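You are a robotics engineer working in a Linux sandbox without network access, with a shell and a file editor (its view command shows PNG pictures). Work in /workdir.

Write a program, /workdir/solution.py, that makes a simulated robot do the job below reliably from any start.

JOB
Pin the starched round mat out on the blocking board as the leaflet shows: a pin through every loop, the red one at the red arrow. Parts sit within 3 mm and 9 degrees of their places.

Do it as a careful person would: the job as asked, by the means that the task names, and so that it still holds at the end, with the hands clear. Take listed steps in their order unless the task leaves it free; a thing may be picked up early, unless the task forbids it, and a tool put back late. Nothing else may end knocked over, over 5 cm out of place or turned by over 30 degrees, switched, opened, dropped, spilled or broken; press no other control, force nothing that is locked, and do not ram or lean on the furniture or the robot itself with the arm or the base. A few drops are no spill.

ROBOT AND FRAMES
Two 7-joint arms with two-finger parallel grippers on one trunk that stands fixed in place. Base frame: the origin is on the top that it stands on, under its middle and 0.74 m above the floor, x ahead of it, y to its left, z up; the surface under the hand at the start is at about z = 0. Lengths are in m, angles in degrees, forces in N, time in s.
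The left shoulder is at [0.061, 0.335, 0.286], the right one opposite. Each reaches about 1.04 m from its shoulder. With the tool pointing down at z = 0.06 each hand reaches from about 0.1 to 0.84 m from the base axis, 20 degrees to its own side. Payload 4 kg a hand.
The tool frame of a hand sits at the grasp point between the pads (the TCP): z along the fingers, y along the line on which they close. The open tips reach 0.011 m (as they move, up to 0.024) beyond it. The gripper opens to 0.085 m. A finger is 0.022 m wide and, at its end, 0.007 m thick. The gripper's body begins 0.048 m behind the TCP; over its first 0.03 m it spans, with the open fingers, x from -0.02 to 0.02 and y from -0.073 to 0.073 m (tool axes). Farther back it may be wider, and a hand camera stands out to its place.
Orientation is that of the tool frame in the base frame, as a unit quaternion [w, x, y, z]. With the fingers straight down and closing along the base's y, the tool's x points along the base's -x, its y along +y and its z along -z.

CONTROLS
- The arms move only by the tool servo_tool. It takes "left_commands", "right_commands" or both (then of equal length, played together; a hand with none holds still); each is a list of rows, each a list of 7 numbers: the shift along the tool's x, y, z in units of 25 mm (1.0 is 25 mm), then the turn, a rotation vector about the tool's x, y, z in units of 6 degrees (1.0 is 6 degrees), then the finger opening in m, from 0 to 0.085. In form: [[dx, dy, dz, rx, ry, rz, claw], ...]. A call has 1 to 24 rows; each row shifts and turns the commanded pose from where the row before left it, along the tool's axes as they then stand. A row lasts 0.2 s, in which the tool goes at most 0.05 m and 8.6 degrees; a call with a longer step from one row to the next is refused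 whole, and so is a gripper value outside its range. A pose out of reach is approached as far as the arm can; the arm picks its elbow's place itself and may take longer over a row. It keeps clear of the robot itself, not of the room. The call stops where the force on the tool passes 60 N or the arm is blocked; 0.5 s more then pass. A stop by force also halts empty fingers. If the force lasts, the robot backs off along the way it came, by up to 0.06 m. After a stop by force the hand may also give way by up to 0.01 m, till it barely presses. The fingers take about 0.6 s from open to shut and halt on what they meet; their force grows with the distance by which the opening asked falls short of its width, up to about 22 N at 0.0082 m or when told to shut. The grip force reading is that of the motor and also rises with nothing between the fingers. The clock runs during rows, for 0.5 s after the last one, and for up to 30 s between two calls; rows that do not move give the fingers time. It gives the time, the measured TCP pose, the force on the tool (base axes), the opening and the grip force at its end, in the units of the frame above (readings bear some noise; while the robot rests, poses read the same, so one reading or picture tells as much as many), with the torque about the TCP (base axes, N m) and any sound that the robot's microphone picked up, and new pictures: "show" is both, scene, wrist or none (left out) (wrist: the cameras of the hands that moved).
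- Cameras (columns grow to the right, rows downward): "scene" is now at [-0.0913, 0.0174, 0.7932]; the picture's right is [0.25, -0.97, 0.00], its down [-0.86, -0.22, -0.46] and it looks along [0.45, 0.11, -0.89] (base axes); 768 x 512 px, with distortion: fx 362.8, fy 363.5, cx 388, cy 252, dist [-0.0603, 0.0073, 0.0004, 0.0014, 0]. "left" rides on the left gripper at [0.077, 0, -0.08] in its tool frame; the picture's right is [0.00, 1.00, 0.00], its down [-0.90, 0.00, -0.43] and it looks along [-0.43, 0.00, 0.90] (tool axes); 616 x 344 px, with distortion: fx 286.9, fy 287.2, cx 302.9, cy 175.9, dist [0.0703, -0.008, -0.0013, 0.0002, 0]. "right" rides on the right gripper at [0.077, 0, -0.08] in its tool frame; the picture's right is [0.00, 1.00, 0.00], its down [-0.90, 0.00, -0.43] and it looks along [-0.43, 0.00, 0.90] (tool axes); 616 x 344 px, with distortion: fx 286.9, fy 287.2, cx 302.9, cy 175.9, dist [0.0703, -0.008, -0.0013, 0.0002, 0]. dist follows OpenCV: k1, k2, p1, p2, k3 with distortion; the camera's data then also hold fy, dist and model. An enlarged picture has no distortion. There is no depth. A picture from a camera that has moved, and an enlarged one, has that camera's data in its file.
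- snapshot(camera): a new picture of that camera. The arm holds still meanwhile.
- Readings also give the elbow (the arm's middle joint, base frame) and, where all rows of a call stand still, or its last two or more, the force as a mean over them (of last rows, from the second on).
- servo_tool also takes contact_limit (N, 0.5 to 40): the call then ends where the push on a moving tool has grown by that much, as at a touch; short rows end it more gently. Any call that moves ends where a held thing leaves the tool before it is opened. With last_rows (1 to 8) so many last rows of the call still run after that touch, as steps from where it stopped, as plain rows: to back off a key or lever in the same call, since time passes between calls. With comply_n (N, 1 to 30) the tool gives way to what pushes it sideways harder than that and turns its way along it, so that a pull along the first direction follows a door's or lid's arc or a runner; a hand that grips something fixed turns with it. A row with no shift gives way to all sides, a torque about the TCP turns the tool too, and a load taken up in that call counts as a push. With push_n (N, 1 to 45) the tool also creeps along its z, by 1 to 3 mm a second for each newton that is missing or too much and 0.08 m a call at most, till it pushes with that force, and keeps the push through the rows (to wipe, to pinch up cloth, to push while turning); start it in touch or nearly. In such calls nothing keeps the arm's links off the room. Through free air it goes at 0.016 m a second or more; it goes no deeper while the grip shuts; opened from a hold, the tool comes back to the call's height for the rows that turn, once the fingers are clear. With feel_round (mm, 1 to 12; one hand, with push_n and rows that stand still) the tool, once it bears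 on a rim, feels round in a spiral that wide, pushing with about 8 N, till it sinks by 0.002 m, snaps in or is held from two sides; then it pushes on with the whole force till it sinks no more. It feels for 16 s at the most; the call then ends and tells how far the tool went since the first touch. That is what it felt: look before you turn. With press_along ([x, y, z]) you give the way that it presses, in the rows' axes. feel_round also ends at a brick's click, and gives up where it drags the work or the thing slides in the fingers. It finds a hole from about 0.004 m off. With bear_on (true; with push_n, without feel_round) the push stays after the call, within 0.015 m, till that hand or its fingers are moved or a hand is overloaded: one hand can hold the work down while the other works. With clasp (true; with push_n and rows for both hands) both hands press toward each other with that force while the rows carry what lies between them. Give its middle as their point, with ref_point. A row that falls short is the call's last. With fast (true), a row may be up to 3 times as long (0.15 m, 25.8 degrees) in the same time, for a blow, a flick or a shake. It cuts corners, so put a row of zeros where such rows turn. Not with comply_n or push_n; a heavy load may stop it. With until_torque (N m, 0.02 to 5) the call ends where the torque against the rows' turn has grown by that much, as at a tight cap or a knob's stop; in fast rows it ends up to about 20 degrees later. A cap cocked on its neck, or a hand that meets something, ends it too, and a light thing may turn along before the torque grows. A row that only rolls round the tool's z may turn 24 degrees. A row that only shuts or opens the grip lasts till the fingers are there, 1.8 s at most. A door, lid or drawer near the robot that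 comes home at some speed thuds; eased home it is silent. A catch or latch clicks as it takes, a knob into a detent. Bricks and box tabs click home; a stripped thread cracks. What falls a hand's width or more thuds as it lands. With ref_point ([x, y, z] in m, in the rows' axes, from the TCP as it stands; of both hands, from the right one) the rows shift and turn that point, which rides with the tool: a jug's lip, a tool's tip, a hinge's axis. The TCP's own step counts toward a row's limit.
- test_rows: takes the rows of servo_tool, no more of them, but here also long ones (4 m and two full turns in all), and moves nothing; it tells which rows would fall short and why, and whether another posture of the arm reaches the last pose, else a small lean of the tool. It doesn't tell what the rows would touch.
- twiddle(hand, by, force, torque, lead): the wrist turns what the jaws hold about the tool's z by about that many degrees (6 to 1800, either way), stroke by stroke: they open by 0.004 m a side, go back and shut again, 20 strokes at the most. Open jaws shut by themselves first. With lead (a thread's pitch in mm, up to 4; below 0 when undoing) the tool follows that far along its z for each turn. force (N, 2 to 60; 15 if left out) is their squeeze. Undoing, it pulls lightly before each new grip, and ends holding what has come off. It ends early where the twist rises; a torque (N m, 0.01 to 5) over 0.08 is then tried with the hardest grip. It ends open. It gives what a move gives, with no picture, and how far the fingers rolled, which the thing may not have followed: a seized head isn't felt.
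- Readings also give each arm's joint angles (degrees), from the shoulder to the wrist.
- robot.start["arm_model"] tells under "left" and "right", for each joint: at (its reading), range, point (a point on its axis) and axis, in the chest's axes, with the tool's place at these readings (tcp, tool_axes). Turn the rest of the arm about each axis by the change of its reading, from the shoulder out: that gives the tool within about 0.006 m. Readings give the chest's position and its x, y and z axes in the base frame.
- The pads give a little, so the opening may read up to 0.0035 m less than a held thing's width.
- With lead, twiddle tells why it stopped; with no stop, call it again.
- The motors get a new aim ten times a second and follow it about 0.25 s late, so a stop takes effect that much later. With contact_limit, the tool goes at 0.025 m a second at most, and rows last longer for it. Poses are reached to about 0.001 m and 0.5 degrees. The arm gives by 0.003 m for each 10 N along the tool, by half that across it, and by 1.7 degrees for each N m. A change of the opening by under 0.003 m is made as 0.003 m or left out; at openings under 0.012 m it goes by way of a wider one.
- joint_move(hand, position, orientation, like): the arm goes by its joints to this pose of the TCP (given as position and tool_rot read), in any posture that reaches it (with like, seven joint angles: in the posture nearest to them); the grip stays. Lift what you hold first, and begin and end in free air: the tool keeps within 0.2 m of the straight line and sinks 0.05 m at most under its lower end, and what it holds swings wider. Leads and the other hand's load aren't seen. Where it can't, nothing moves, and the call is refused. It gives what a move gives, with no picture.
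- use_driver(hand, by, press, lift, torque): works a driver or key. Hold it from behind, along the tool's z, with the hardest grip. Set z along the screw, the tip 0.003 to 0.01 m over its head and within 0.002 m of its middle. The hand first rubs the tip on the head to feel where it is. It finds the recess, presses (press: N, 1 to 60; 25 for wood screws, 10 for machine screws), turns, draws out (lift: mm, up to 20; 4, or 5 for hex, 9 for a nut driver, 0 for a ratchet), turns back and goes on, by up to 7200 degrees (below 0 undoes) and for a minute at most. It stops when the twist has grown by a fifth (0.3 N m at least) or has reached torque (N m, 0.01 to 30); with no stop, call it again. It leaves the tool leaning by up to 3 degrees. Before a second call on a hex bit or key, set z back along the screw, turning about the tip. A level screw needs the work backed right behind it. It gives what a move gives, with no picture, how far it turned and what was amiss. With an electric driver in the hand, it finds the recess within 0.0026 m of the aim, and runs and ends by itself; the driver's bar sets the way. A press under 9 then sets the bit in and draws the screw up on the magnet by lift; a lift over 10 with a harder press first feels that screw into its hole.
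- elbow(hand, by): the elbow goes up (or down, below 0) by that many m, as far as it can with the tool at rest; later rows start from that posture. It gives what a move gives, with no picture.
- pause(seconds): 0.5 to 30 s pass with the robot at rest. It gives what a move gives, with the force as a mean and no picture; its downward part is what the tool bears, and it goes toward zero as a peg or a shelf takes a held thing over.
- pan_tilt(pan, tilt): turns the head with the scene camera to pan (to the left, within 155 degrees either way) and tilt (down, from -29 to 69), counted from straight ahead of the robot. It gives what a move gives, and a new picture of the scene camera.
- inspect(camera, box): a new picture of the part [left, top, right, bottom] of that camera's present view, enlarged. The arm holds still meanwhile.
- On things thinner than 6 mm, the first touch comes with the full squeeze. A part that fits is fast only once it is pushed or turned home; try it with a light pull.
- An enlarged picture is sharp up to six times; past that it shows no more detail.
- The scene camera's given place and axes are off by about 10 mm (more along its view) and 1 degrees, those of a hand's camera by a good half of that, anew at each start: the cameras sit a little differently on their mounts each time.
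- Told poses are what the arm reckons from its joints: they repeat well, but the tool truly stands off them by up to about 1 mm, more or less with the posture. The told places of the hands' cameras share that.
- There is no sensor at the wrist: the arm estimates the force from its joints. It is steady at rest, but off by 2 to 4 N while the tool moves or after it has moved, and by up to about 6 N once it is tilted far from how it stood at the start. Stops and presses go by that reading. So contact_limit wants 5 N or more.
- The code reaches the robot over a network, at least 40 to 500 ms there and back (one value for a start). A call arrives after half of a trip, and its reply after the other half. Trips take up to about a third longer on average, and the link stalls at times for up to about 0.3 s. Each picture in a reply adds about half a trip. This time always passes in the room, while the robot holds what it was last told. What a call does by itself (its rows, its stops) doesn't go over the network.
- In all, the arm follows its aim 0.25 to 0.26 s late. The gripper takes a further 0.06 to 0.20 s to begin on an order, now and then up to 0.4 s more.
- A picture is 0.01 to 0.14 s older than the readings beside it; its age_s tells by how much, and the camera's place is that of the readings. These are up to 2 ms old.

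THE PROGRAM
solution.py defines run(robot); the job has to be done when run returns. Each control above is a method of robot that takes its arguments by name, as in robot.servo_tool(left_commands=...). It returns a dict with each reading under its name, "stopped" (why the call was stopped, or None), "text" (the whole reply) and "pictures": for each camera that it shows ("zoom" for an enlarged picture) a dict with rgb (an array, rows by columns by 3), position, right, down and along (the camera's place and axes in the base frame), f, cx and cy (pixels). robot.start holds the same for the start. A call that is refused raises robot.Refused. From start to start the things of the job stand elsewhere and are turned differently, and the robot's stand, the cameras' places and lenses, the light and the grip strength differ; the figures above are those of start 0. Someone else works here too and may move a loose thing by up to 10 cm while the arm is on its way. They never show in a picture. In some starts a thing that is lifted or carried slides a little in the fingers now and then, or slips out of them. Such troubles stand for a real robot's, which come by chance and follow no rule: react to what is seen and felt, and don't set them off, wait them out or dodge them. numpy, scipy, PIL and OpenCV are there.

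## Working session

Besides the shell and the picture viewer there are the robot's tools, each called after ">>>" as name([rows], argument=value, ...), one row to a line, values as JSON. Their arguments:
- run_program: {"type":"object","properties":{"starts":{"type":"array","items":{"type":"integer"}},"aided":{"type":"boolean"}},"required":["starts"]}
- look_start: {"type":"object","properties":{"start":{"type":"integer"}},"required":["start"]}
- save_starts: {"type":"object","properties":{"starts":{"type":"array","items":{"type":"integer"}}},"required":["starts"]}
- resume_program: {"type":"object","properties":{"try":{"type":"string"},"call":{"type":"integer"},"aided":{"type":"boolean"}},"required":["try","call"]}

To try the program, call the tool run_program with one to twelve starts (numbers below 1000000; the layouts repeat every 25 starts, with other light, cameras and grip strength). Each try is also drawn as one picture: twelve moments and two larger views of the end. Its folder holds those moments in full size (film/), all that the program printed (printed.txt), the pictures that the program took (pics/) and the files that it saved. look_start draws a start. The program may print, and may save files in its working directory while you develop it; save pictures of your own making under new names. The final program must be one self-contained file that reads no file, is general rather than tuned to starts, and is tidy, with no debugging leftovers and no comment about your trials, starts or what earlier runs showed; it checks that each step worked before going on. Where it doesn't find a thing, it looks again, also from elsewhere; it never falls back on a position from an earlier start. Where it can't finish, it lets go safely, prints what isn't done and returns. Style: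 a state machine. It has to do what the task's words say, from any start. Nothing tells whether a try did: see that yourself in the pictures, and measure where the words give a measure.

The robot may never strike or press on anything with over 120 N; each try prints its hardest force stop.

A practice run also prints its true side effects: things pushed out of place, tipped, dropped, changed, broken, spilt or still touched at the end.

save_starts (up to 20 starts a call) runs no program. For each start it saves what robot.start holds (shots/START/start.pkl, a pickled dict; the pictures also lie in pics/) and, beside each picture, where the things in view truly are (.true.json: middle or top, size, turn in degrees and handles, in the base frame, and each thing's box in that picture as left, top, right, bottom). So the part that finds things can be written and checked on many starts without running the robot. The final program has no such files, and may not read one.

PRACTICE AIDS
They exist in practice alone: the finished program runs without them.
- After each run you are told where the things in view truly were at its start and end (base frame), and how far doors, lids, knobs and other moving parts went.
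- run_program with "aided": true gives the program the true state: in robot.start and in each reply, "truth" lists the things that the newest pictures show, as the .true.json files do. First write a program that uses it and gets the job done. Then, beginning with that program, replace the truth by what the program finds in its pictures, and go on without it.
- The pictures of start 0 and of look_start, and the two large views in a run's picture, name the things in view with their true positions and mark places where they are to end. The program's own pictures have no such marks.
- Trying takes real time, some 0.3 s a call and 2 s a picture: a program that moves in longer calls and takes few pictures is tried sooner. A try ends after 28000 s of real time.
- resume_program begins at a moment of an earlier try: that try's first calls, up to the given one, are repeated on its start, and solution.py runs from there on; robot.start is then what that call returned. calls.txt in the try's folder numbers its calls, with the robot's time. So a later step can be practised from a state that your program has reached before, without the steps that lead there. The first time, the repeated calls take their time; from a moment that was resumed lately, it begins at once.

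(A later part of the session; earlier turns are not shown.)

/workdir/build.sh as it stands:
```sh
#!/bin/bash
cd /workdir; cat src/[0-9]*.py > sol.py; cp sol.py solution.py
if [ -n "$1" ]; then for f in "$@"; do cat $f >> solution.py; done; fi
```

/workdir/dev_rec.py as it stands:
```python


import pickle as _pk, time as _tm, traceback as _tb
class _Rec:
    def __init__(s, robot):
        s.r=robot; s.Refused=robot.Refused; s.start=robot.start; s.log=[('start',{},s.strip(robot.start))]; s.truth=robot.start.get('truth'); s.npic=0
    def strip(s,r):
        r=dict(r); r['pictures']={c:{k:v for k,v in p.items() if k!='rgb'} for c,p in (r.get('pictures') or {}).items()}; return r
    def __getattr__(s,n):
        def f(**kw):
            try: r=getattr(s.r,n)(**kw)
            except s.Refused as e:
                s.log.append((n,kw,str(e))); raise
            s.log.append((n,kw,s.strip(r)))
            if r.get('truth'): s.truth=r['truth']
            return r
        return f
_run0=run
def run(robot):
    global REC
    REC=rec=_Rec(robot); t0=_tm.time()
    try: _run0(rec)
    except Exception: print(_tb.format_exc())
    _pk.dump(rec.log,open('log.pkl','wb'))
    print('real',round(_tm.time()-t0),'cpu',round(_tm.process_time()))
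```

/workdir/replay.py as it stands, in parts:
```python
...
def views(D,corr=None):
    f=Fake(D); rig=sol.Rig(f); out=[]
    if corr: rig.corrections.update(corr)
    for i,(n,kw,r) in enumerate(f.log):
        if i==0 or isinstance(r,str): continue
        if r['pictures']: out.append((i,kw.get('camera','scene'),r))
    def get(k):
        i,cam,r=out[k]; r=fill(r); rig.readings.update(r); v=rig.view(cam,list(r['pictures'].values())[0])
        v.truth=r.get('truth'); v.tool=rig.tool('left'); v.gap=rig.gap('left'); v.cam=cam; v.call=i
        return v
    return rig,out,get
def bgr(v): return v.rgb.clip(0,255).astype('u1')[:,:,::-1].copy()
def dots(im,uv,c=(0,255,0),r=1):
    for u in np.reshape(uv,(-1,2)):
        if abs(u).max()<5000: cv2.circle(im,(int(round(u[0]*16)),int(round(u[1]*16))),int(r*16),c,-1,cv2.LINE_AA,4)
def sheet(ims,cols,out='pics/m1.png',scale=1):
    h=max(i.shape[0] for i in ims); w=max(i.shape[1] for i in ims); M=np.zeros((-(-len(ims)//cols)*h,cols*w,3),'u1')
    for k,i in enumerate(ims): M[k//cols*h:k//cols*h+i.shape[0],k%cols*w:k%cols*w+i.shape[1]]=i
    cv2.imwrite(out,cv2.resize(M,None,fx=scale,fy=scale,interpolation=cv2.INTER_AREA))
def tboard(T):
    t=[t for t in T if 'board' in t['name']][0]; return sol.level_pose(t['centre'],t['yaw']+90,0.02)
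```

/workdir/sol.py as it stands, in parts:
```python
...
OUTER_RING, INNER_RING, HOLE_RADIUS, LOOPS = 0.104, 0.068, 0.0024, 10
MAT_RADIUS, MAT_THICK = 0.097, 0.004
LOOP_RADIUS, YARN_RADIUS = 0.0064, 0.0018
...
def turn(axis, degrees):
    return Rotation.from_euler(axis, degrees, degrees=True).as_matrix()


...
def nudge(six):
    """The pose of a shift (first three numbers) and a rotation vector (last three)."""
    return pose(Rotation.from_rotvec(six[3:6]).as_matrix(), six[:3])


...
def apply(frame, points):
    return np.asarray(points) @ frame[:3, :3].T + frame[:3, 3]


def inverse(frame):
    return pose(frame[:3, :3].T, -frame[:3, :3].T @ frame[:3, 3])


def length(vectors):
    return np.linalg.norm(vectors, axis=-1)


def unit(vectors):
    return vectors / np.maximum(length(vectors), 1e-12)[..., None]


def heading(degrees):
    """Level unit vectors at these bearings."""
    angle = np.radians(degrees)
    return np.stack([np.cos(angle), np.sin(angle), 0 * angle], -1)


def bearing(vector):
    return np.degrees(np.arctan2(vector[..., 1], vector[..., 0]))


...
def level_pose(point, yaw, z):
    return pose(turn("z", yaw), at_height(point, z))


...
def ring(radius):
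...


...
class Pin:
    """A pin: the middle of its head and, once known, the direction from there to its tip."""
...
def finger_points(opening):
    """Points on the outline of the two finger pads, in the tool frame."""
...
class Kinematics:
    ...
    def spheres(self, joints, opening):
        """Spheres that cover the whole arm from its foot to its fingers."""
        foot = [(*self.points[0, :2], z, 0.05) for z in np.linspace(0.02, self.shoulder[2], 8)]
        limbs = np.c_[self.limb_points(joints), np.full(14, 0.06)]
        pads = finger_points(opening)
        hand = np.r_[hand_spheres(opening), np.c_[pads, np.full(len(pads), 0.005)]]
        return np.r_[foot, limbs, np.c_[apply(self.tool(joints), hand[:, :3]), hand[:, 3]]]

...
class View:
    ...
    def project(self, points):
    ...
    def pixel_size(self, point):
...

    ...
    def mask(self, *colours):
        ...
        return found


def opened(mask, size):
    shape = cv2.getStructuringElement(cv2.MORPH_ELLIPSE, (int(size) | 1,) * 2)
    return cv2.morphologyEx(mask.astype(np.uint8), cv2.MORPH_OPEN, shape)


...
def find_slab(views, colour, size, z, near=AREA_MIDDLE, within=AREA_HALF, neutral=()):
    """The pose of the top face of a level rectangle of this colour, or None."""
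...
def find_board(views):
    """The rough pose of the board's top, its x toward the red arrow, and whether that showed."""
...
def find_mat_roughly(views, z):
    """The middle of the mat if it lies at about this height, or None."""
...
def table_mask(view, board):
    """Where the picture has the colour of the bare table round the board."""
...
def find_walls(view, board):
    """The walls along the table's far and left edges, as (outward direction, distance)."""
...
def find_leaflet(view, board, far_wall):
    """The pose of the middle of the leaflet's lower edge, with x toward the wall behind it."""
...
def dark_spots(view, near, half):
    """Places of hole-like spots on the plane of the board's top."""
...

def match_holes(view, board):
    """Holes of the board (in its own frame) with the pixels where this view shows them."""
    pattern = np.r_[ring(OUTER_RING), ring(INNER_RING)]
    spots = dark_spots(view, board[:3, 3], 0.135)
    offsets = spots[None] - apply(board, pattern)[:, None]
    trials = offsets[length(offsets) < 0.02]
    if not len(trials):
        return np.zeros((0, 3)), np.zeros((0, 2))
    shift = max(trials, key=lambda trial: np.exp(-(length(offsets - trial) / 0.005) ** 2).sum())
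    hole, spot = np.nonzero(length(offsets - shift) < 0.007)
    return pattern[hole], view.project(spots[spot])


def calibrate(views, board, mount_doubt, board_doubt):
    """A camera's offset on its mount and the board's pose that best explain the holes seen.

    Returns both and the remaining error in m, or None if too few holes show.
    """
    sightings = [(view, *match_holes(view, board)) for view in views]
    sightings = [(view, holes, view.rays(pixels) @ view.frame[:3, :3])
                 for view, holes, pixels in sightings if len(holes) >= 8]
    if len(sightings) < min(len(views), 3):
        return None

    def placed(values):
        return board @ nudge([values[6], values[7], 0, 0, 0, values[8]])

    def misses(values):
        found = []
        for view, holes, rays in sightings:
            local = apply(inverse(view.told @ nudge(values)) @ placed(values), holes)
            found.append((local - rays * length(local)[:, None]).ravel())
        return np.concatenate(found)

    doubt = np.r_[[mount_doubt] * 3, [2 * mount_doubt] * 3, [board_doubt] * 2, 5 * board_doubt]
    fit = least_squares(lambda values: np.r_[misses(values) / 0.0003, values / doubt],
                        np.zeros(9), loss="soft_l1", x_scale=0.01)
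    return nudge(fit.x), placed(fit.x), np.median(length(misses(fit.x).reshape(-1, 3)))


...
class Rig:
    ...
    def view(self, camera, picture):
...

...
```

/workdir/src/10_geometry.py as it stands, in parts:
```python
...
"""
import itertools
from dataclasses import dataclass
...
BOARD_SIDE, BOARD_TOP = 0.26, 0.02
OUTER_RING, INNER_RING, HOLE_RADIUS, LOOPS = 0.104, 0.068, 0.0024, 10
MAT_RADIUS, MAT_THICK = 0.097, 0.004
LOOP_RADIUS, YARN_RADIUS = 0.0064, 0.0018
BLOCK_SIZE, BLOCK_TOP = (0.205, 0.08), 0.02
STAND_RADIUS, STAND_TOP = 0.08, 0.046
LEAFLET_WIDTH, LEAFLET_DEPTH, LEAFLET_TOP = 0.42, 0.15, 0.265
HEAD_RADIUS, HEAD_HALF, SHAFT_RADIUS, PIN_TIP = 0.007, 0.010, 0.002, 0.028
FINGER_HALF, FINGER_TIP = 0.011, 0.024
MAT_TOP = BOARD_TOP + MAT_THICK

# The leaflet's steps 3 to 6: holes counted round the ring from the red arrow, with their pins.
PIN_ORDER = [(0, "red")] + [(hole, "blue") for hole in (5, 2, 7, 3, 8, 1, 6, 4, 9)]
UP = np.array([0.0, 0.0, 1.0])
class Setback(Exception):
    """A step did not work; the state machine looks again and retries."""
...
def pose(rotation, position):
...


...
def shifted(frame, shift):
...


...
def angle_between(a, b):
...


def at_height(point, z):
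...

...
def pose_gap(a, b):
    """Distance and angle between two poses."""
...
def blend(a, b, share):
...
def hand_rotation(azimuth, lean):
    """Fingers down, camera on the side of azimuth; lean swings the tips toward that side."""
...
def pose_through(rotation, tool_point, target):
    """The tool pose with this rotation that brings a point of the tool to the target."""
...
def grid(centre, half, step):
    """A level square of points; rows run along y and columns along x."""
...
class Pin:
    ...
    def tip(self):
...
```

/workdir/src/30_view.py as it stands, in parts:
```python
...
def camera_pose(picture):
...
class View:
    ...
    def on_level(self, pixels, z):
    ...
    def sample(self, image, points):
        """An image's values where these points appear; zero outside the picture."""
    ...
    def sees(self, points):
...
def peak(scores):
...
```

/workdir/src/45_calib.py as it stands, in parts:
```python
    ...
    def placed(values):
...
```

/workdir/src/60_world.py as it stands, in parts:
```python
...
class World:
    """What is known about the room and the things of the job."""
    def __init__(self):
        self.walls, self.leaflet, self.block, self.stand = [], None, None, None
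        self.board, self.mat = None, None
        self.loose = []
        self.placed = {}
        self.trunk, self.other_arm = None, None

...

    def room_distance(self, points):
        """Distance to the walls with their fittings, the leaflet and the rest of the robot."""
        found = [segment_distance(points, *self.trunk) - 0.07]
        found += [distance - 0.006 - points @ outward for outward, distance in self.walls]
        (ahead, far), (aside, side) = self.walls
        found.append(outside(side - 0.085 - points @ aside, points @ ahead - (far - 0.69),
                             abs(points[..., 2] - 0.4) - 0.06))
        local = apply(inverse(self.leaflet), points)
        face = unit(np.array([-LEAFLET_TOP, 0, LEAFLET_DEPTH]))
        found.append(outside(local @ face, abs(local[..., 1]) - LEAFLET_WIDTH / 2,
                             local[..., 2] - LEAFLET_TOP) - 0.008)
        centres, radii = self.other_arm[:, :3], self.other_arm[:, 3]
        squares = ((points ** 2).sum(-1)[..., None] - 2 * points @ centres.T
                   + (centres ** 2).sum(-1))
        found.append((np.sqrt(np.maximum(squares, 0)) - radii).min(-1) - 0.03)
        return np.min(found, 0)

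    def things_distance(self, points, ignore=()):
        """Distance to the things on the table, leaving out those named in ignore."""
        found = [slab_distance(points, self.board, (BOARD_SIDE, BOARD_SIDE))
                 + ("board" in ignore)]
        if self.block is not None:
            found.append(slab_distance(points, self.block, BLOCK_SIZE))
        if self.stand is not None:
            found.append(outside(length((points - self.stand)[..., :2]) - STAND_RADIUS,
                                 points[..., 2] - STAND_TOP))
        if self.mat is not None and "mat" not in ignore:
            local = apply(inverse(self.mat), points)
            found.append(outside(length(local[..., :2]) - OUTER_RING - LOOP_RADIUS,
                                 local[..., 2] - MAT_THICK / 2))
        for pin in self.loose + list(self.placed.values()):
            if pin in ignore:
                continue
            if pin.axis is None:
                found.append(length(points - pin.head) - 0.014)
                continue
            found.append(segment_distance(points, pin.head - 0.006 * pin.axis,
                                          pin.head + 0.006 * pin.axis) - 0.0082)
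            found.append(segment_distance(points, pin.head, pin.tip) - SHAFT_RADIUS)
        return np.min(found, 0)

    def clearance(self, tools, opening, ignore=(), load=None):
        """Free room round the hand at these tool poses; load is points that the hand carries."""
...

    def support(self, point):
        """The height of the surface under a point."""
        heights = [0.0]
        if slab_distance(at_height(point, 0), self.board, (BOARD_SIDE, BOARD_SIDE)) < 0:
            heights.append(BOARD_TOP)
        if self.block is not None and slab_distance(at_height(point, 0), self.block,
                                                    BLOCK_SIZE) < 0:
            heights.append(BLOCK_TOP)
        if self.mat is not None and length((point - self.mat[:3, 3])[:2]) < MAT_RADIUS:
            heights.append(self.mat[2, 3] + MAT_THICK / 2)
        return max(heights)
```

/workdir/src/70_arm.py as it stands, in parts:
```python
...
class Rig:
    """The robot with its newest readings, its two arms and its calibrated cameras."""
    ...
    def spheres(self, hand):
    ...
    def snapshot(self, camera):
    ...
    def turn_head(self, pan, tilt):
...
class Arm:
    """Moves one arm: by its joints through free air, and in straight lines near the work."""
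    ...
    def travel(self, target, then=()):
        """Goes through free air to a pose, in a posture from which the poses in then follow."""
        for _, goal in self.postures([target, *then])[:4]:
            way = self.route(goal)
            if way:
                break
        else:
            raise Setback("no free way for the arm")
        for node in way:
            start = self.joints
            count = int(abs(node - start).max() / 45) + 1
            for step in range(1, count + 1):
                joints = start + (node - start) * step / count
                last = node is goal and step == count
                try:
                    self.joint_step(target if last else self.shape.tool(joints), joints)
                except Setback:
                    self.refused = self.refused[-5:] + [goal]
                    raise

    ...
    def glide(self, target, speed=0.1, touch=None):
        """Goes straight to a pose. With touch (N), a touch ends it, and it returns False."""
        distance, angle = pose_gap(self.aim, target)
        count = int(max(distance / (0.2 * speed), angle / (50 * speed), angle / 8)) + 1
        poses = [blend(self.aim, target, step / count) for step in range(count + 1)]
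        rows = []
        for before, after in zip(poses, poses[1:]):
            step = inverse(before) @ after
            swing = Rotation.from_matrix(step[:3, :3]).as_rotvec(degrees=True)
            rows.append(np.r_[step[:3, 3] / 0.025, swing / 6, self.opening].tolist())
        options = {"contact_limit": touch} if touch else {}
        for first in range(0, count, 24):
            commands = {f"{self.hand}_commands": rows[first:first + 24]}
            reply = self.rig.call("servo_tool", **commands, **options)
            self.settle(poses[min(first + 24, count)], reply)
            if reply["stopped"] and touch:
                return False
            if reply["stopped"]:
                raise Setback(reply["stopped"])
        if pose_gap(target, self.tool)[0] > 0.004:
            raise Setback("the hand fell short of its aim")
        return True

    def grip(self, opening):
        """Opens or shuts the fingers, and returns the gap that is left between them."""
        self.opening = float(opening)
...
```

View /workdir/pics/m1.png

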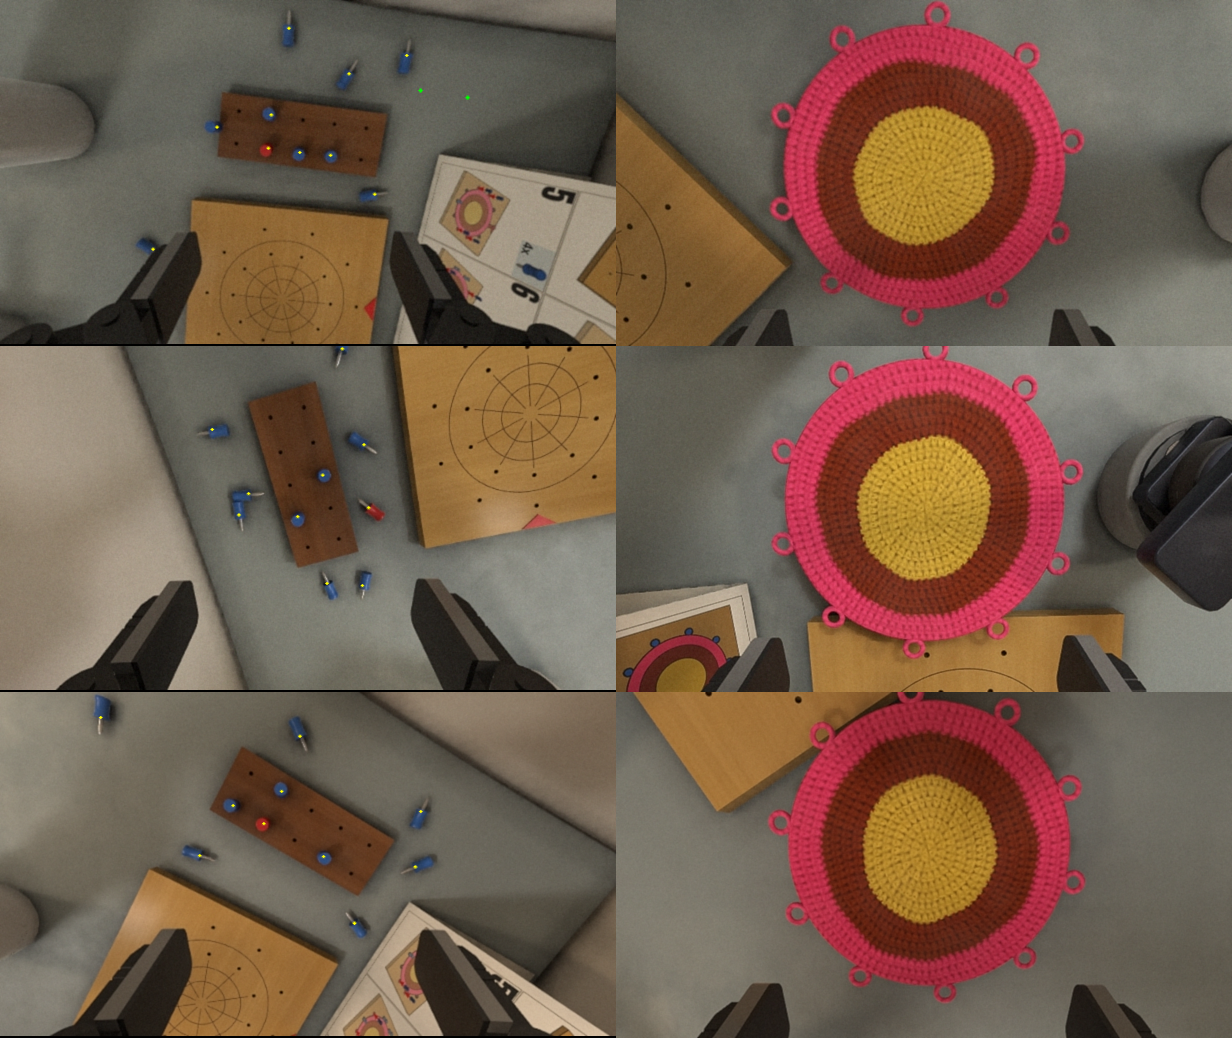

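```bash
cd /workdir; python3 - <<'E'
s=open('replay.py').read()
s=s.replace("""    for i,(n,kw,r) in enumerate(f.log):
        if i==0 or isinstance(r,str): continue
        if r['pictures']: out.append((i,kw.get('camera','scene'),r))""","""    acc={}
    for i,(n,kw,r) in enumerate(f.log):
        if isinstance(r,str): continue
        acc.update(r)
        if i and r['pictures']: out.append((i,kw.get('camera','scene'),dict(acc)))""")
open('replay.py','w').write(s)
s=open('src/45_calib.py').read()
a=s.index('def match_holes'); b=s.index('def calibrate')
s=s[:a]+'''def match_holes(view, board):
    """Holes of the board (in its own frame) with the pixels where this view shows them."""
    pattern = np.r_[ring(OUTER_RING), ring(INNER_RING)]
    spots = dark_spots(view, board[:3, 3], 0.14)
    best, misses = 0, np.ones((len(pattern), len(spots)))
    for scale in np.arange(0.88, 1.13, 0.02):
        offsets = spots[None] - apply(board, scale * pattern)[:, None]
        for shift in offsets[length(offsets) < 0.05]:
            score = np.exp(-(length(offsets - shift) / 0.005) ** 2).sum()
            if score > best:
                best, misses = score, length(offsets - shift)
    hole, spot = np.nonzero(misses < 0.007)
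    return pattern[hole], view.project(spots[spot])


'''+s[b:]
open('src/45_calib.py','w').write(s)
s=open('src/30_view.py').read()
s=s.replace('''

def opened(mask''','''
    def outline(self, mask):
        """Pixels along the border of a mask, except where the border is not the thing's own."""
        fine = cv2.resize(cv2.GaussianBlur(mask.astype(np.float32), (0, 0), 0.7), None,
                          fx=3, fy=3, interpolation=cv2.INTER_LINEAR)
        lines, _ = cv2.findContours((fine > 0.42).astype(np.uint8), cv2.RETR_LIST,
                                    cv2.CHAIN_APPROX_NONE)
        pixels = np.concatenate([line[::3, 0] for line in lines] + [np.zeros((0, 2), int)])
        free = cv2.erode(self.open, np.ones((5, 5)), borderValue=0)
        return (pixels[free[pixels[:, 1] // 3, pixels[:, 0] // 3] > 0] - 1) / 3


def thinned(items, count):
    return items[::len(items) // count + 1]


def opened(mask''')
open('src/30_view.py','w').write(s)
s=open('src/20_kinematics.py').read()
s=s.replace("np.full(len(pads), 0.005)","np.full(len(pads), 0.003)")
open('src/20_kinematics.py','w').write(s)
E
cat > src/50_parts.py <<'E'
# ---------------------------------------------------------------- the mat

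def mat_misses(mat, eye, rays):
    """How far rays pass from the outline of the mat's disc and from that of its loops."""
    eye, rays = apply(inverse(mat), eye), rays @ mat[:3, :3]
    slant = rays[:, :2] / rays[:, 2:]
    points = eye[:2] - slant * eye[2]
    disc = length(points) - MAT_RADIUS - MAT_THICK / 2 * abs((unit(points) * slant).sum(1))
    nearest = np.round(bearing(points) * LOOPS / 360).astype(int) % LOOPS
    offsets = points - ring(OUTER_RING)[nearest, :2]
    yarn = YARN_RADIUS * np.hypot(1, (unit(offsets) * slant).sum(1))
    return disc, abs(length(offsets) - LOOP_RADIUS) - yarn


# ---------------------------------------------------------------- the pins

# The head as three convex parts, each a list of circles: (place toward the tip, radius) in mm.
HEAD_PARTS = ([(10, 7), (8, 7), (6.5, 6)], [(7, 6), (-5, 6)], [(-5, 6), (-7.5, 7), (-10, 6)])


def across(axis):
    """Two unit vectors at right angles to an axis and to each other."""
    first = unit(np.cross(axis, np.eye(3)[np.argmin(abs(axis))]))
    return np.array([first, np.cross(axis, first)])


def head_hulls(view, pin):
    """The outlines in the picture of the three parts of a pin's head."""
    circle = heading(np.arange(0, 360, 12))[:, :2] @ across(pin.axis)
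    hulls = []
    for part in HEAD_PARTS:
        place, radius = 0.001 * np.array(part).T[..., None, None]
        pixels = view.project((pin.head + place * pin.axis + radius * circle).reshape(-1, 3))
        hulls.append(pixels[cv2.convexHull(pixels.astype(np.float32), returnPoints=False)[:, 0]])
    return hulls


def head_misses(view, pin, pixels):
    """How far (m) pixels lie outside the outline of a pin's head."""
    found = []
    for hull in head_hulls(view, pin):
        normals = unit((np.roll(hull, -1, 0) - hull)[:, ::-1] * [1, -1])
        found.append((pixels @ normals.T - (hull * normals).sum(1)).max(1))
    return np.min(found, 0) * view.pixel_size(pin.head)


E
./build.sh; cat > t_dims.py <<'E'
from replay import *
from sol import *
import sol
PD=[];MD=[]
for s,n in((4,4),(8,4),(20,3)):
    rig,out,get=views(f'runs/008_start{s}')
    V=[get(k) for k in range(1,1+n)]
    c,b,e=calibrate(V,tboard(V[0].truth),0.006,1); rig.corrections['left']=c
    print(s,[len(match_holes(v,b)[0]) for v in V],c[:3,3],b[:3,3],bearing(b[:3,0]))
    rig.corrections['scene']=calibrate([get(0)],b,0.01,1e-5)[0]
    for k in (n+1,n+2):
        v=get(k); t=[t for t in v.truth if 'round mat' in t['name']][0]; M=level_pose(t['centre'],t['yaw']+90,0.048)
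        r=v.rays(v.outline(v.mask('pink'))); d,l=mat_misses(M,v.eye,r); r=r[abs(np.minimum(d,l))<0.004]
        def f(x):
            sol.MAT_RADIUS,sol.OUTER_RING,sol.LOOP_RADIUS,sol.YARN_RADIUS=x[3:]
            return np.minimum(*mat_misses(M@nudge([x[0],x[1],0,0,0,x[2]]),v.eye,r))/.0003
        R=least_squares(f,[0,0,0,.097,.104,.0064,.0018],x_scale=.001,loss='soft_l1'); print(' mat',v.cam,(R.x*1000).round(2),np.median(abs(R.fun))*.3, v.pixel_size(M[:3,3]))
        sol.OUTER_RING=.104
    for k in range(n+5,len(out)):
        v=get(k); P=[t for t in v.truth if 'blocking pin' in t['name']]
        t=min(P,key=lambda t:length(v.project(t['centre'])-v.size/2))
        if t['tilt']<45: continue
        ax=heading(t['yaw']+90); pin=Pin(t['name'].split()[0],np.array(t['centre'])-.009*ax,ax)
        px=v.outline(opened(v.mask(pin.colour),5)); px=px[abs(head_misses(v,pin,px))<.003]; PD.append((v,pin,thinned(px,120)))
def mk(x,i): v,p,px=PD[i]; a=x[10+3*i:13+3*i]; return Pin(p.colour,p.head+[a[0]/1000,a[1]/1000,0],turn('z',a[2])@p.axis)
def f(x):
    L,a1,a2,c1,c2,R,w1,w2,rt,R2=x[:10]
    sol.HEAD_PARTS=([(L,R),(a1,R),(a2,w1)],[(a2+.01,w1),(c1-.01,w2)],[(c1,w2),(c2,R2),(-L,rt)])
    return np.concatenate([head_misses(PD[i][0],mk(x,i),PD[i][2]) for i in range(len(PD))])/.0002
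x0=np.r_[10,8,6.5,-5,-7.5,7,6,6,6,7,np.zeros(3*len(PD))]
R=least_squares(lambda y:f(np.r_[x0[:10],y]),x0[10:],loss='soft_l1',max_nfev=15); x0[10:]=R.x
R=least_squares(f,x0,loss='soft_l1',max_nfev=20); print(R.x[:10].round(2),np.median(abs(R.fun))*.2); print(R.x[10:].reshape(-1,3).round(1).tolist())
ims=[]
for i,(v,p,px) in enumerate(PD):
    im=bgr(v); dots(im,px,r=.7); ims.append(im[:,140:480])
sheet(ims[:12],4)
E
python3 t_dims.py
```

```text
4 [20, 20, 20, 20] [ 0.0056208  -0.00122071 -0.01793839] [0.38076979 0.14134331 0.02      ] 3.324096986181276
 mat left [-2.6000e-01  7.0000e-02 -7.8900e+00  9.7480e+01  1.0402e+02  6.3600e+00
  1.9800e+00] 0.15151420115601183 0.0007007957669954157
 mat scene [ -1.75   2.19  -7.76  97.89 104.06   6.45   2.  ] 0.12120521433395826 0.0004360427882973242
8 [20, 20, 20, 19] [0.00108975 0.00218837 0.00106641] [0.27782566 0.03034905 0.02      ] 131.9363553703814
 mat left [ -1.23   0.98  18.19  97.34 103.99   6.41   1.83] 0.19562910683400156 0.0007047739110452588
 mat scene [  0.85   0.82  18.71  97.62 103.98   6.45   1.89] 0.14361980610207117 0.00045884356416188595
20 [20, 19, 19] [0.00018521 0.00050843 0.00671681] [0.32833519 0.36119959 0.02      ] 1.7207657339734168
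 mat left [ -0.14   0.55  -9.49  97.16 103.97   6.38   1.8 ] 0.173740322112465 0.0006979996195817476
 mat scene [ -0.4    0.24  -8.96  97.63 104.04   6.44   2.  ] 0.17698267016717012 0.0004302621528790639
[10.49  8.36  6.44 -5.18 -7.76  6.94  6.04  6.03  6.39  6.96] 0.07071347822626345
[[-0.2, 0.7, -0.8], [0.1, 0.7, -0.3], [0.0, 0.6, -0.1], [0.8, 0.1, -0.6], [0.0, 0.9, 0.2], [-0.0, 0.4, 1.1], [-1.2, 0.7, 0.6], [-0.3, 0.4, 0.7], [-0.7, 1.2, 0.5], [-0.8, 0.9, 0.5], [0.9, -0.5, -0.7], [1.0, 0.2, -0.3], [0.7, -0.1, -0.2], [-0.3, -0.2, 0.1], [-0.2, -0.1, -0.7]]
```

View /workdir/pics/m1.png

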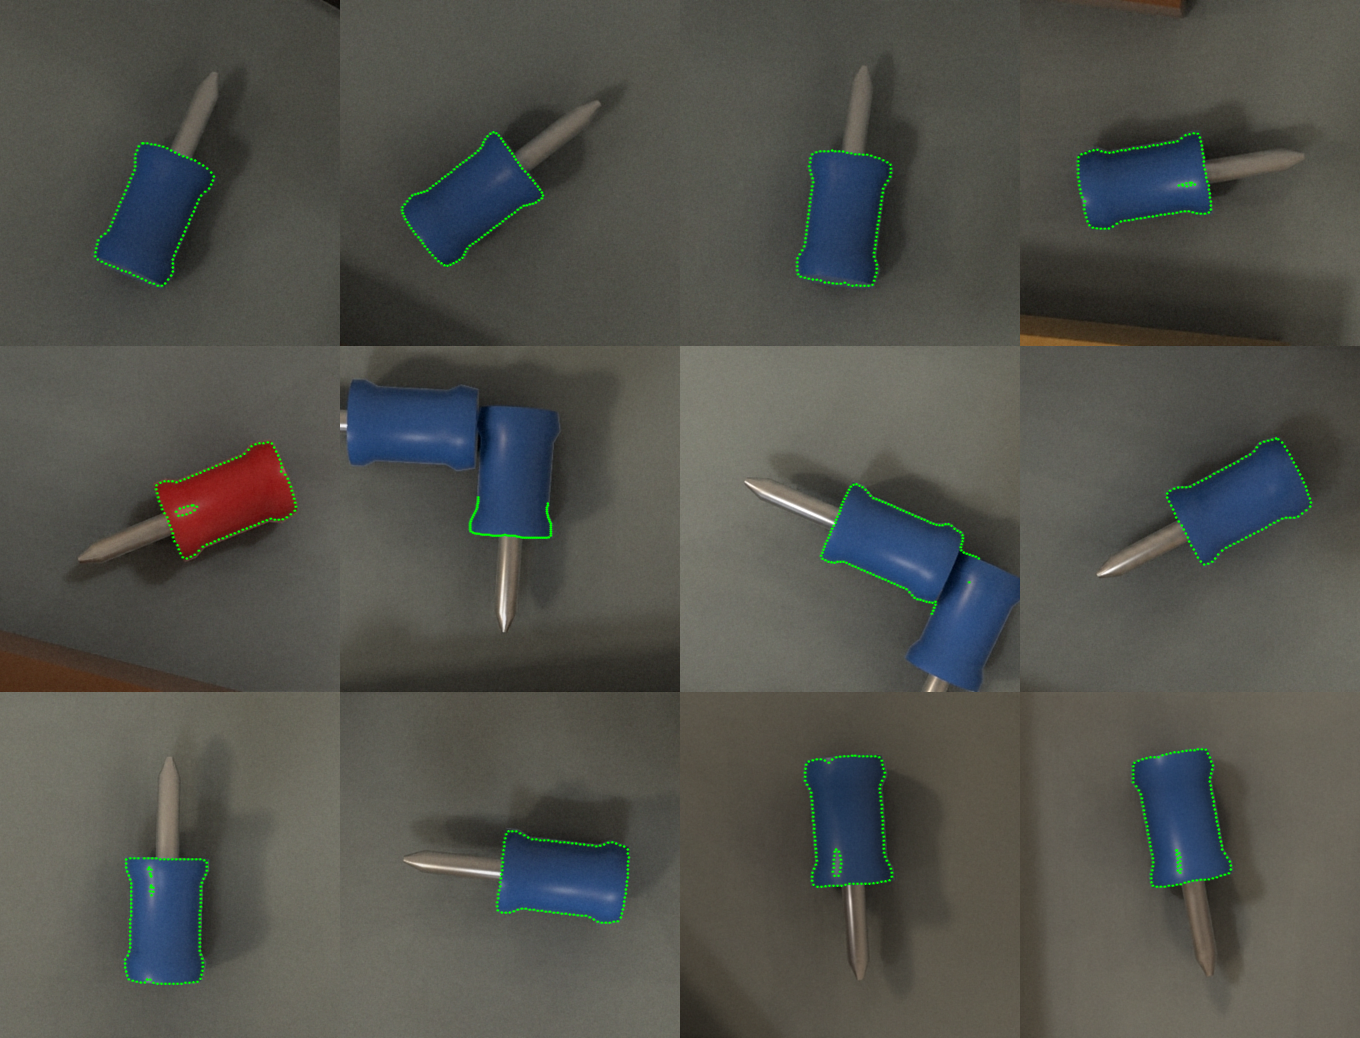

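```bash
cd /workdir; python3 - <<'E'
s=open('src/10_geometry.py').read()
s=s.replace("MAT_RADIUS, MAT_THICK = 0.097, 0.004","MAT_RADIUS, MAT_THICK = 0.0974, 0.004").replace("0.0064, 0.0018","0.0064, 0.0019").replace("0.007, 0.010, 0.002, 0.028","0.007, 0.0105, 0.002, 0.0275")
s=s.replace('''MAT_TOP = BOARD_TOP + MAT_THICK
''','''MAT_TOP = BOARD_TOP + MAT_THICK
HEAD_IN_BLOCK, HEAD_IN_BOARD = 0.0325, 0.034
''')
open('src/10_geometry.py','w').write(s)

s=open('src/30_view.py').read()
s+='''def robust(misses):
    """Residuals for a least-squares fit in which outliers count for little."""
    return np.sign(misses) * np.sqrt(np.log1p(misses ** 2))


'''
open('src/30_view.py','w').write(s)

s=open('src/45_calib.py').read()
s+='''def fit_board(view, board):
    """Fits the board's edges; gives its pose, or None if too little of them shows."""
    rays = view.rays(thinned(view.outline(opened(view.mask("wood"), 3)), 1500))
    normals = heading(np.arange(4) * 90.0)

    def excess(values):
        frame = board @ nudge([values[0], values[1], 0, 0, 0, values[2]])
        eye, ways = apply(inverse(frame), view.eye), rays @ frame[:3, :3]
        heights = np.where(normals @ eye < BOARD_SIDE / 2, 0, -BOARD_TOP)
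        return normals @ eye + ways @ normals.T * (heights - eye[2]) / ways[:, 2:] - BOARD_SIDE / 2

    values = np.zeros(3)
    rays = rays[abs(excess(values).max(1)) < 0.01]
    if len(rays) < 60:
        return None
    for scale in (0.003, 0.0006):
        values = least_squares(lambda v: robust(excess(v).max(1) / scale), values, x_scale=0.01).x
    hits = (abs(excess(values)) < 0.0012).sum(0)
    if min(hits[0] + hits[2], hits[1] + hits[3]) < 20:
        return None
    return board @ nudge([values[0], values[1], 0, 0, 0, values[2]])


def find_hole(view, near):
    """The middle of a hole that shows through a loop of the mat, or None."""
    step = 0.0001
    points = grid(near, 0.011, step)
    yarn = cv2.dilate(opened(view.mask("pink", "red") & (view.blueness > -0.1), 5), np.ones((3, 3)))
    bare = view.sample(view.open * (yarn == 0), points)
    light = view.sample(view.light, points)
    wood = view.sample(view.mask("wood"), points) > 0.5
    if wood.mean() < 0.05:
        return None
    radius = length(grid(np.zeros(3), HOLE_RADIUS + 0.001, step)) - HOLE_RADIUS
    means, shares = [], []
    for band in ((radius > -0.001) & (radius < 0), (radius > 0) & (radius < 0.0007)):
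        shares.append(cv2.filter2D(bare, -1, band / band.sum()))
        means.append(cv2.filter2D(bare * np.exp(light - np.median(light[wood])), -1,
                                  band / band.sum()) / (shares[-1] + 1e-3))
    scores = ((means[1] - means[0]) * (np.min(shares, 0) > 0.35) * (means[0] < 0.6)
              * (length(points - near) < 0.007))
    return points[peak(scores)] if scores.max() > 0.12 else None


'''
open('src/45_calib.py','w').write(s)

s=open('src/50_parts.py').read()
s=s.replace("HEAD_PARTS = ([(10, 7), (8, 7), (6.5, 6)], [(7, 6), (-5, 6)], [(-5, 6), (-7.5, 7), (-10, 6)])",
"""HEAD_PARTS = ([(10.5, 7), (8.4, 7), (6.4, 6)], [(6.5, 6), (-5.3, 6)],
              [(-5.2, 6), (-7.8, 7), (-10.5, 6.3)])""")
s=s.replace('''# ---------------------------------------------------------------- the pins
''','''def fit_mat(view, rays, guess, doubt, scales=(0.002, 0.0005), loops=True):
    """Fits the mat to rays along its outline; gives its pose and the share of rays explained."""
    def misses(values):
        disc, loop = mat_misses(guess @ nudge(values), view.eye, rays)
        return np.minimum(disc, loop) if loops else disc

    values = np.zeros(6)
    for scale in scales:
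        values = least_squares(lambda v: np.r_[robust(misses(v) / scale), v / doubt], values,
                               x_scale=[0.01] * 3 + [0.1] * 3, max_nfev=40).x
    return guess @ nudge(values), np.mean(abs(misses(values)) < 0.0008)


def mat_rays(view):
    """Rays along the outer border of the mat's pink rim and loops."""
    pink = view.mask("pink")
    _, labels, stats, _ = cv2.connectedComponentsWithStats(pink.astype(np.uint8))
    pixels = view.outline(pink & (stats[labels, cv2.CC_STAT_AREA] > 800))
    inner = cv2.dilate(opened(view.mask("brown"), 9), np.ones((15, 15)))
    column, row = np.round(pixels).astype(int).T
    return view.rays(thinned(pixels[inner[row, column] == 0], 900))


def find_mat(view, near):
    """The mat's pose (middle of its thickness, x through a loop), however it lies, or None."""
    rays = mat_rays(view)
    if len(rays) < 200:
        return None
    doubt, found = np.array([0.1, 0.1, 0.1, 0.3, 0.3, 1]), []
    for tilt in [np.zeros(3), *(0.25 * heading(np.arange(4) * 90.0))]:
        disc, _ = fit_mat(view, rays, nudge(np.r_[near, tilt]), doubt * [1, 1, 1, 0.03, 0.03, 1],
                          (0.01, 0.002), loops=False)
        turned = [disc @ pose(turn("z", yaw), 0) for yaw in range(-18, 18)]
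        guess = min(turned, key=lambda mat: np.minimum(
            abs(np.minimum(*mat_misses(mat, view.eye, rays))), 0.004).sum())
        found.append(fit_mat(view, rays, guess, doubt))
        if found[-1][1] > 0.9:
            break
    mat, share = max(found, key=lambda entry: entry[1])
    for level in np.array([0, BOARD_TOP, STAND_TOP]) + MAT_THICK / 2:
        if abs(apply(mat, ring(OUTER_RING))[:, 2] - level).max() < 0.004:
            mat, share = fit_mat(view, rays, level_pose(mat[:3, 3], bearing(mat[:3, 0]), level),
                                 doubt * [1, 1, 1e-5, 1e-5, 1e-5, 1])
    return mat if share > 0.6 else None


def mat_error(mat, board):
    """The largest distance from a loop to its hole."""
    loops = apply(inverse(board) @ mat, ring(OUTER_RING)) - MAT_THICK / 2 * UP
    return length(loops[:, None] - ring(OUTER_RING)).min(1).max()


# ---------------------------------------------------------------- the pins
''')
s+='''def head_area(view, pin, margin=0.0):
    """A mask of the part of the picture that a pin's head covers."""
    area = np.zeros(view.hue.shape, np.uint8)
    if view.pixel_size(pin.head) * view.focal[0] > 0.03:
        for hull in head_hulls(view, pin):
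            corners = np.round(hull).astype(np.int32)
            cv2.fillConvexPoly(area, corners, 1)
            cv2.polylines(area, [corners], True, 1, int(2 * margin / view.pixel_size(pin.head)) + 1)
    return area > 0


def pin_mask(view, colour, near):
    """Where the picture has a pin's colour, without highlights and thin fringes."""
    mask = opened(view.mask(colour), 3)
    lines, _ = cv2.findContours(mask, cv2.RETR_LIST, cv2.CHAIN_APPROX_SIMPLE)
    pixel = view.pixel_size(near)
    for line in lines:
        if cv2.contourArea(line) * pixel ** 2 < 1e-4:
            cv2.drawContours(mask, [line], 0, 1, cv2.FILLED)
    solid = cv2.dilate(opened(mask, 0.005 / pixel), np.ones((int(0.003 / pixel) | 1,) * 2))
    return (mask & solid) > 0


def fit_pin(sightings, guess, height_doubt, tilt_doubt):
    """Fits a head to outlines, given as (view, pixels); gives the pin and how well it fits."""
    upright = abs(guess.axis[2]) > 0.9
    aside = across(guess.axis)[0] if upright else unit(np.cross(UP, guess.axis))
    swings = np.array([aside, np.cross(guess.axis, aside)])
    doubt = np.array([0.02, 0.02, height_doubt, tilt_doubt if upright else 1, tilt_doubt])

    def trial(values):
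        return Pin(guess.colour, guess.head + values[:3], unit(guess.axis + values[3:] @ swings))

    values = np.zeros(5)
    for reach, scale in ((0.005, 0.0015), (0.0015, 0.0003)):
        near = [(view, thinned(pixels[abs(head_misses(view, trial(values), pixels)) < reach], 90))
                for view, pixels in sightings]
        values = least_squares(lambda v: np.concatenate(
            [robust(head_misses(view, trial(v), pixels) / scale) for view, pixels in near]
            + [v / doubt]), values, x_scale=[0.001] * 3 + [0.1] * 2, max_nfev=20).x
    pin = trial(values)
    return pin, min(outline_share(view, pin, pixels) for view, pixels in sightings)


def outline_share(view, pin, pixels):
    """The share of the way round a pin's head along which the pixels follow its outline."""
    slack = max(0.00035, view.pixel_size(pin.head))
    close = pixels[abs(head_misses(view, pin, pixels)) < slack]
    return len(np.unique(bearing(close - view.project(pin.head)) // 6)) / 60


def shaft_contrast(view, pin):
    """How clearly a shaft shows where this pin would have it."""
    aside = unit(np.cross(pin.axis, pin.head - view.eye))
    line = pin.head + np.linspace(0.014, 0.023, 12)[:, None] * pin.axis
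    steps = [length((view.sample(view.logs, line + side * 0.0011 * aside)
                     - view.sample(view.logs, line + side * 0.003 * aside)).mean(0))
             for side in (-1, 1)]
    return min(min(steps) + 0.15 * max(steps), 0.4) * view.sees(line).mean()


def guess_pins(view, colour, blob, support):
    """The lying and the upright pin that cover a patch of colour best."""
    pixels = thinned(np.argwhere(blob)[:, ::-1], 400)
    middle = pixels.mean(0)
    lying = support(view.on_level(middle, 0.027)) + HEAD_RADIUS
    guesses = []
    for height, axes in ((lying, heading(np.arange(0, 180, 15.0))), (HEAD_IN_BLOCK, [-UP])):
        found = []
        for axis in axes:
            corners = np.concatenate(head_hulls(view, Pin(colour, view.on_level(middle, height),
                                                          axis))) - middle
            ways = heading(np.arange(0, 360, 15.0))[:, :2]
            extents = (corners @ ways.T).max(0)
            rim = ways * (extents / np.maximum(ways @ ways.T, 1e-3)).min(1)[:, None]
            inner, outer = [cv2.remap(blob.astype(np.float32),
                                      (pixels[:, None] + scale * rim).astype(np.float32), None,
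                                      cv2.INTER_LINEAR).mean(1) for scale in (0.78, 1.15)]
            scores = inner - 0.5 * outer
            found.append((scores.max(), view.on_level(pixels[np.argmax(scores)], height), axis))
        guesses.append(Pin(colour, *max(found, key=lambda entry: entry[0])[1:]))
    return guesses


def resting_pin(view, colour, blob, support):
    """The pin, lying flat or standing in a hole, that a patch of colour shows, and its fit."""
    sightings = [(view, view.outline(blob))]
    lying, upright = guess_pins(view, colour, blob, support)
    either_way = [fit_pin(sightings, Pin(colour, lying.head, way * lying.axis), 1e-4, 0.004)
                  for way in (1, -1)]
    best = max(either_way, key=lambda fit: fit[1] + 2 * shaft_contrast(view, fit[0]))
    return max(best, fit_pin(sightings, upright, 3e-4, 0.03), key=lambda fit: fit[1])


def pin_from_two_views(views, colour, near):
    """The pose of a pin that lies in any way at all, and how well it fits."""
    sightings, normal, moment = [], np.zeros((3, 3)), np.zeros(3)
    for view in views:
        mask = pin_mask(view, colour, near).astype(np.uint8)
        count, labels, _, middles = cv2.connectedComponentsWithStats(mask)
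        if count < 2:
            return None, 0
        label = 1 + np.argmin(length(middles[1:] - view.project(near)))
        sightings.append((view, view.outline(labels == label)))
        ray = view.rays(middles[label])
        normal += np.eye(3) - np.outer(ray, ray)
        moment += view.eye - ray * (ray @ view.eye)
    head = np.linalg.solve(normal + 1e-4 * np.eye(3), moment + 1e-4 * near)
    axes = [UP, -UP] + [unit(heading(yaw) + rise * UP)
                        for yaw in range(0, 360, 60) for rise in (-0.6, 0.6)]
    return max((fit_pin(sightings, Pin(colour, head, axis), 0.02, 1) for axis in axes),
               key=lambda fit: fit[1] + max(shaft_contrast(view, fit[0]) for view in views) / 2)


def find_pins(view, world):
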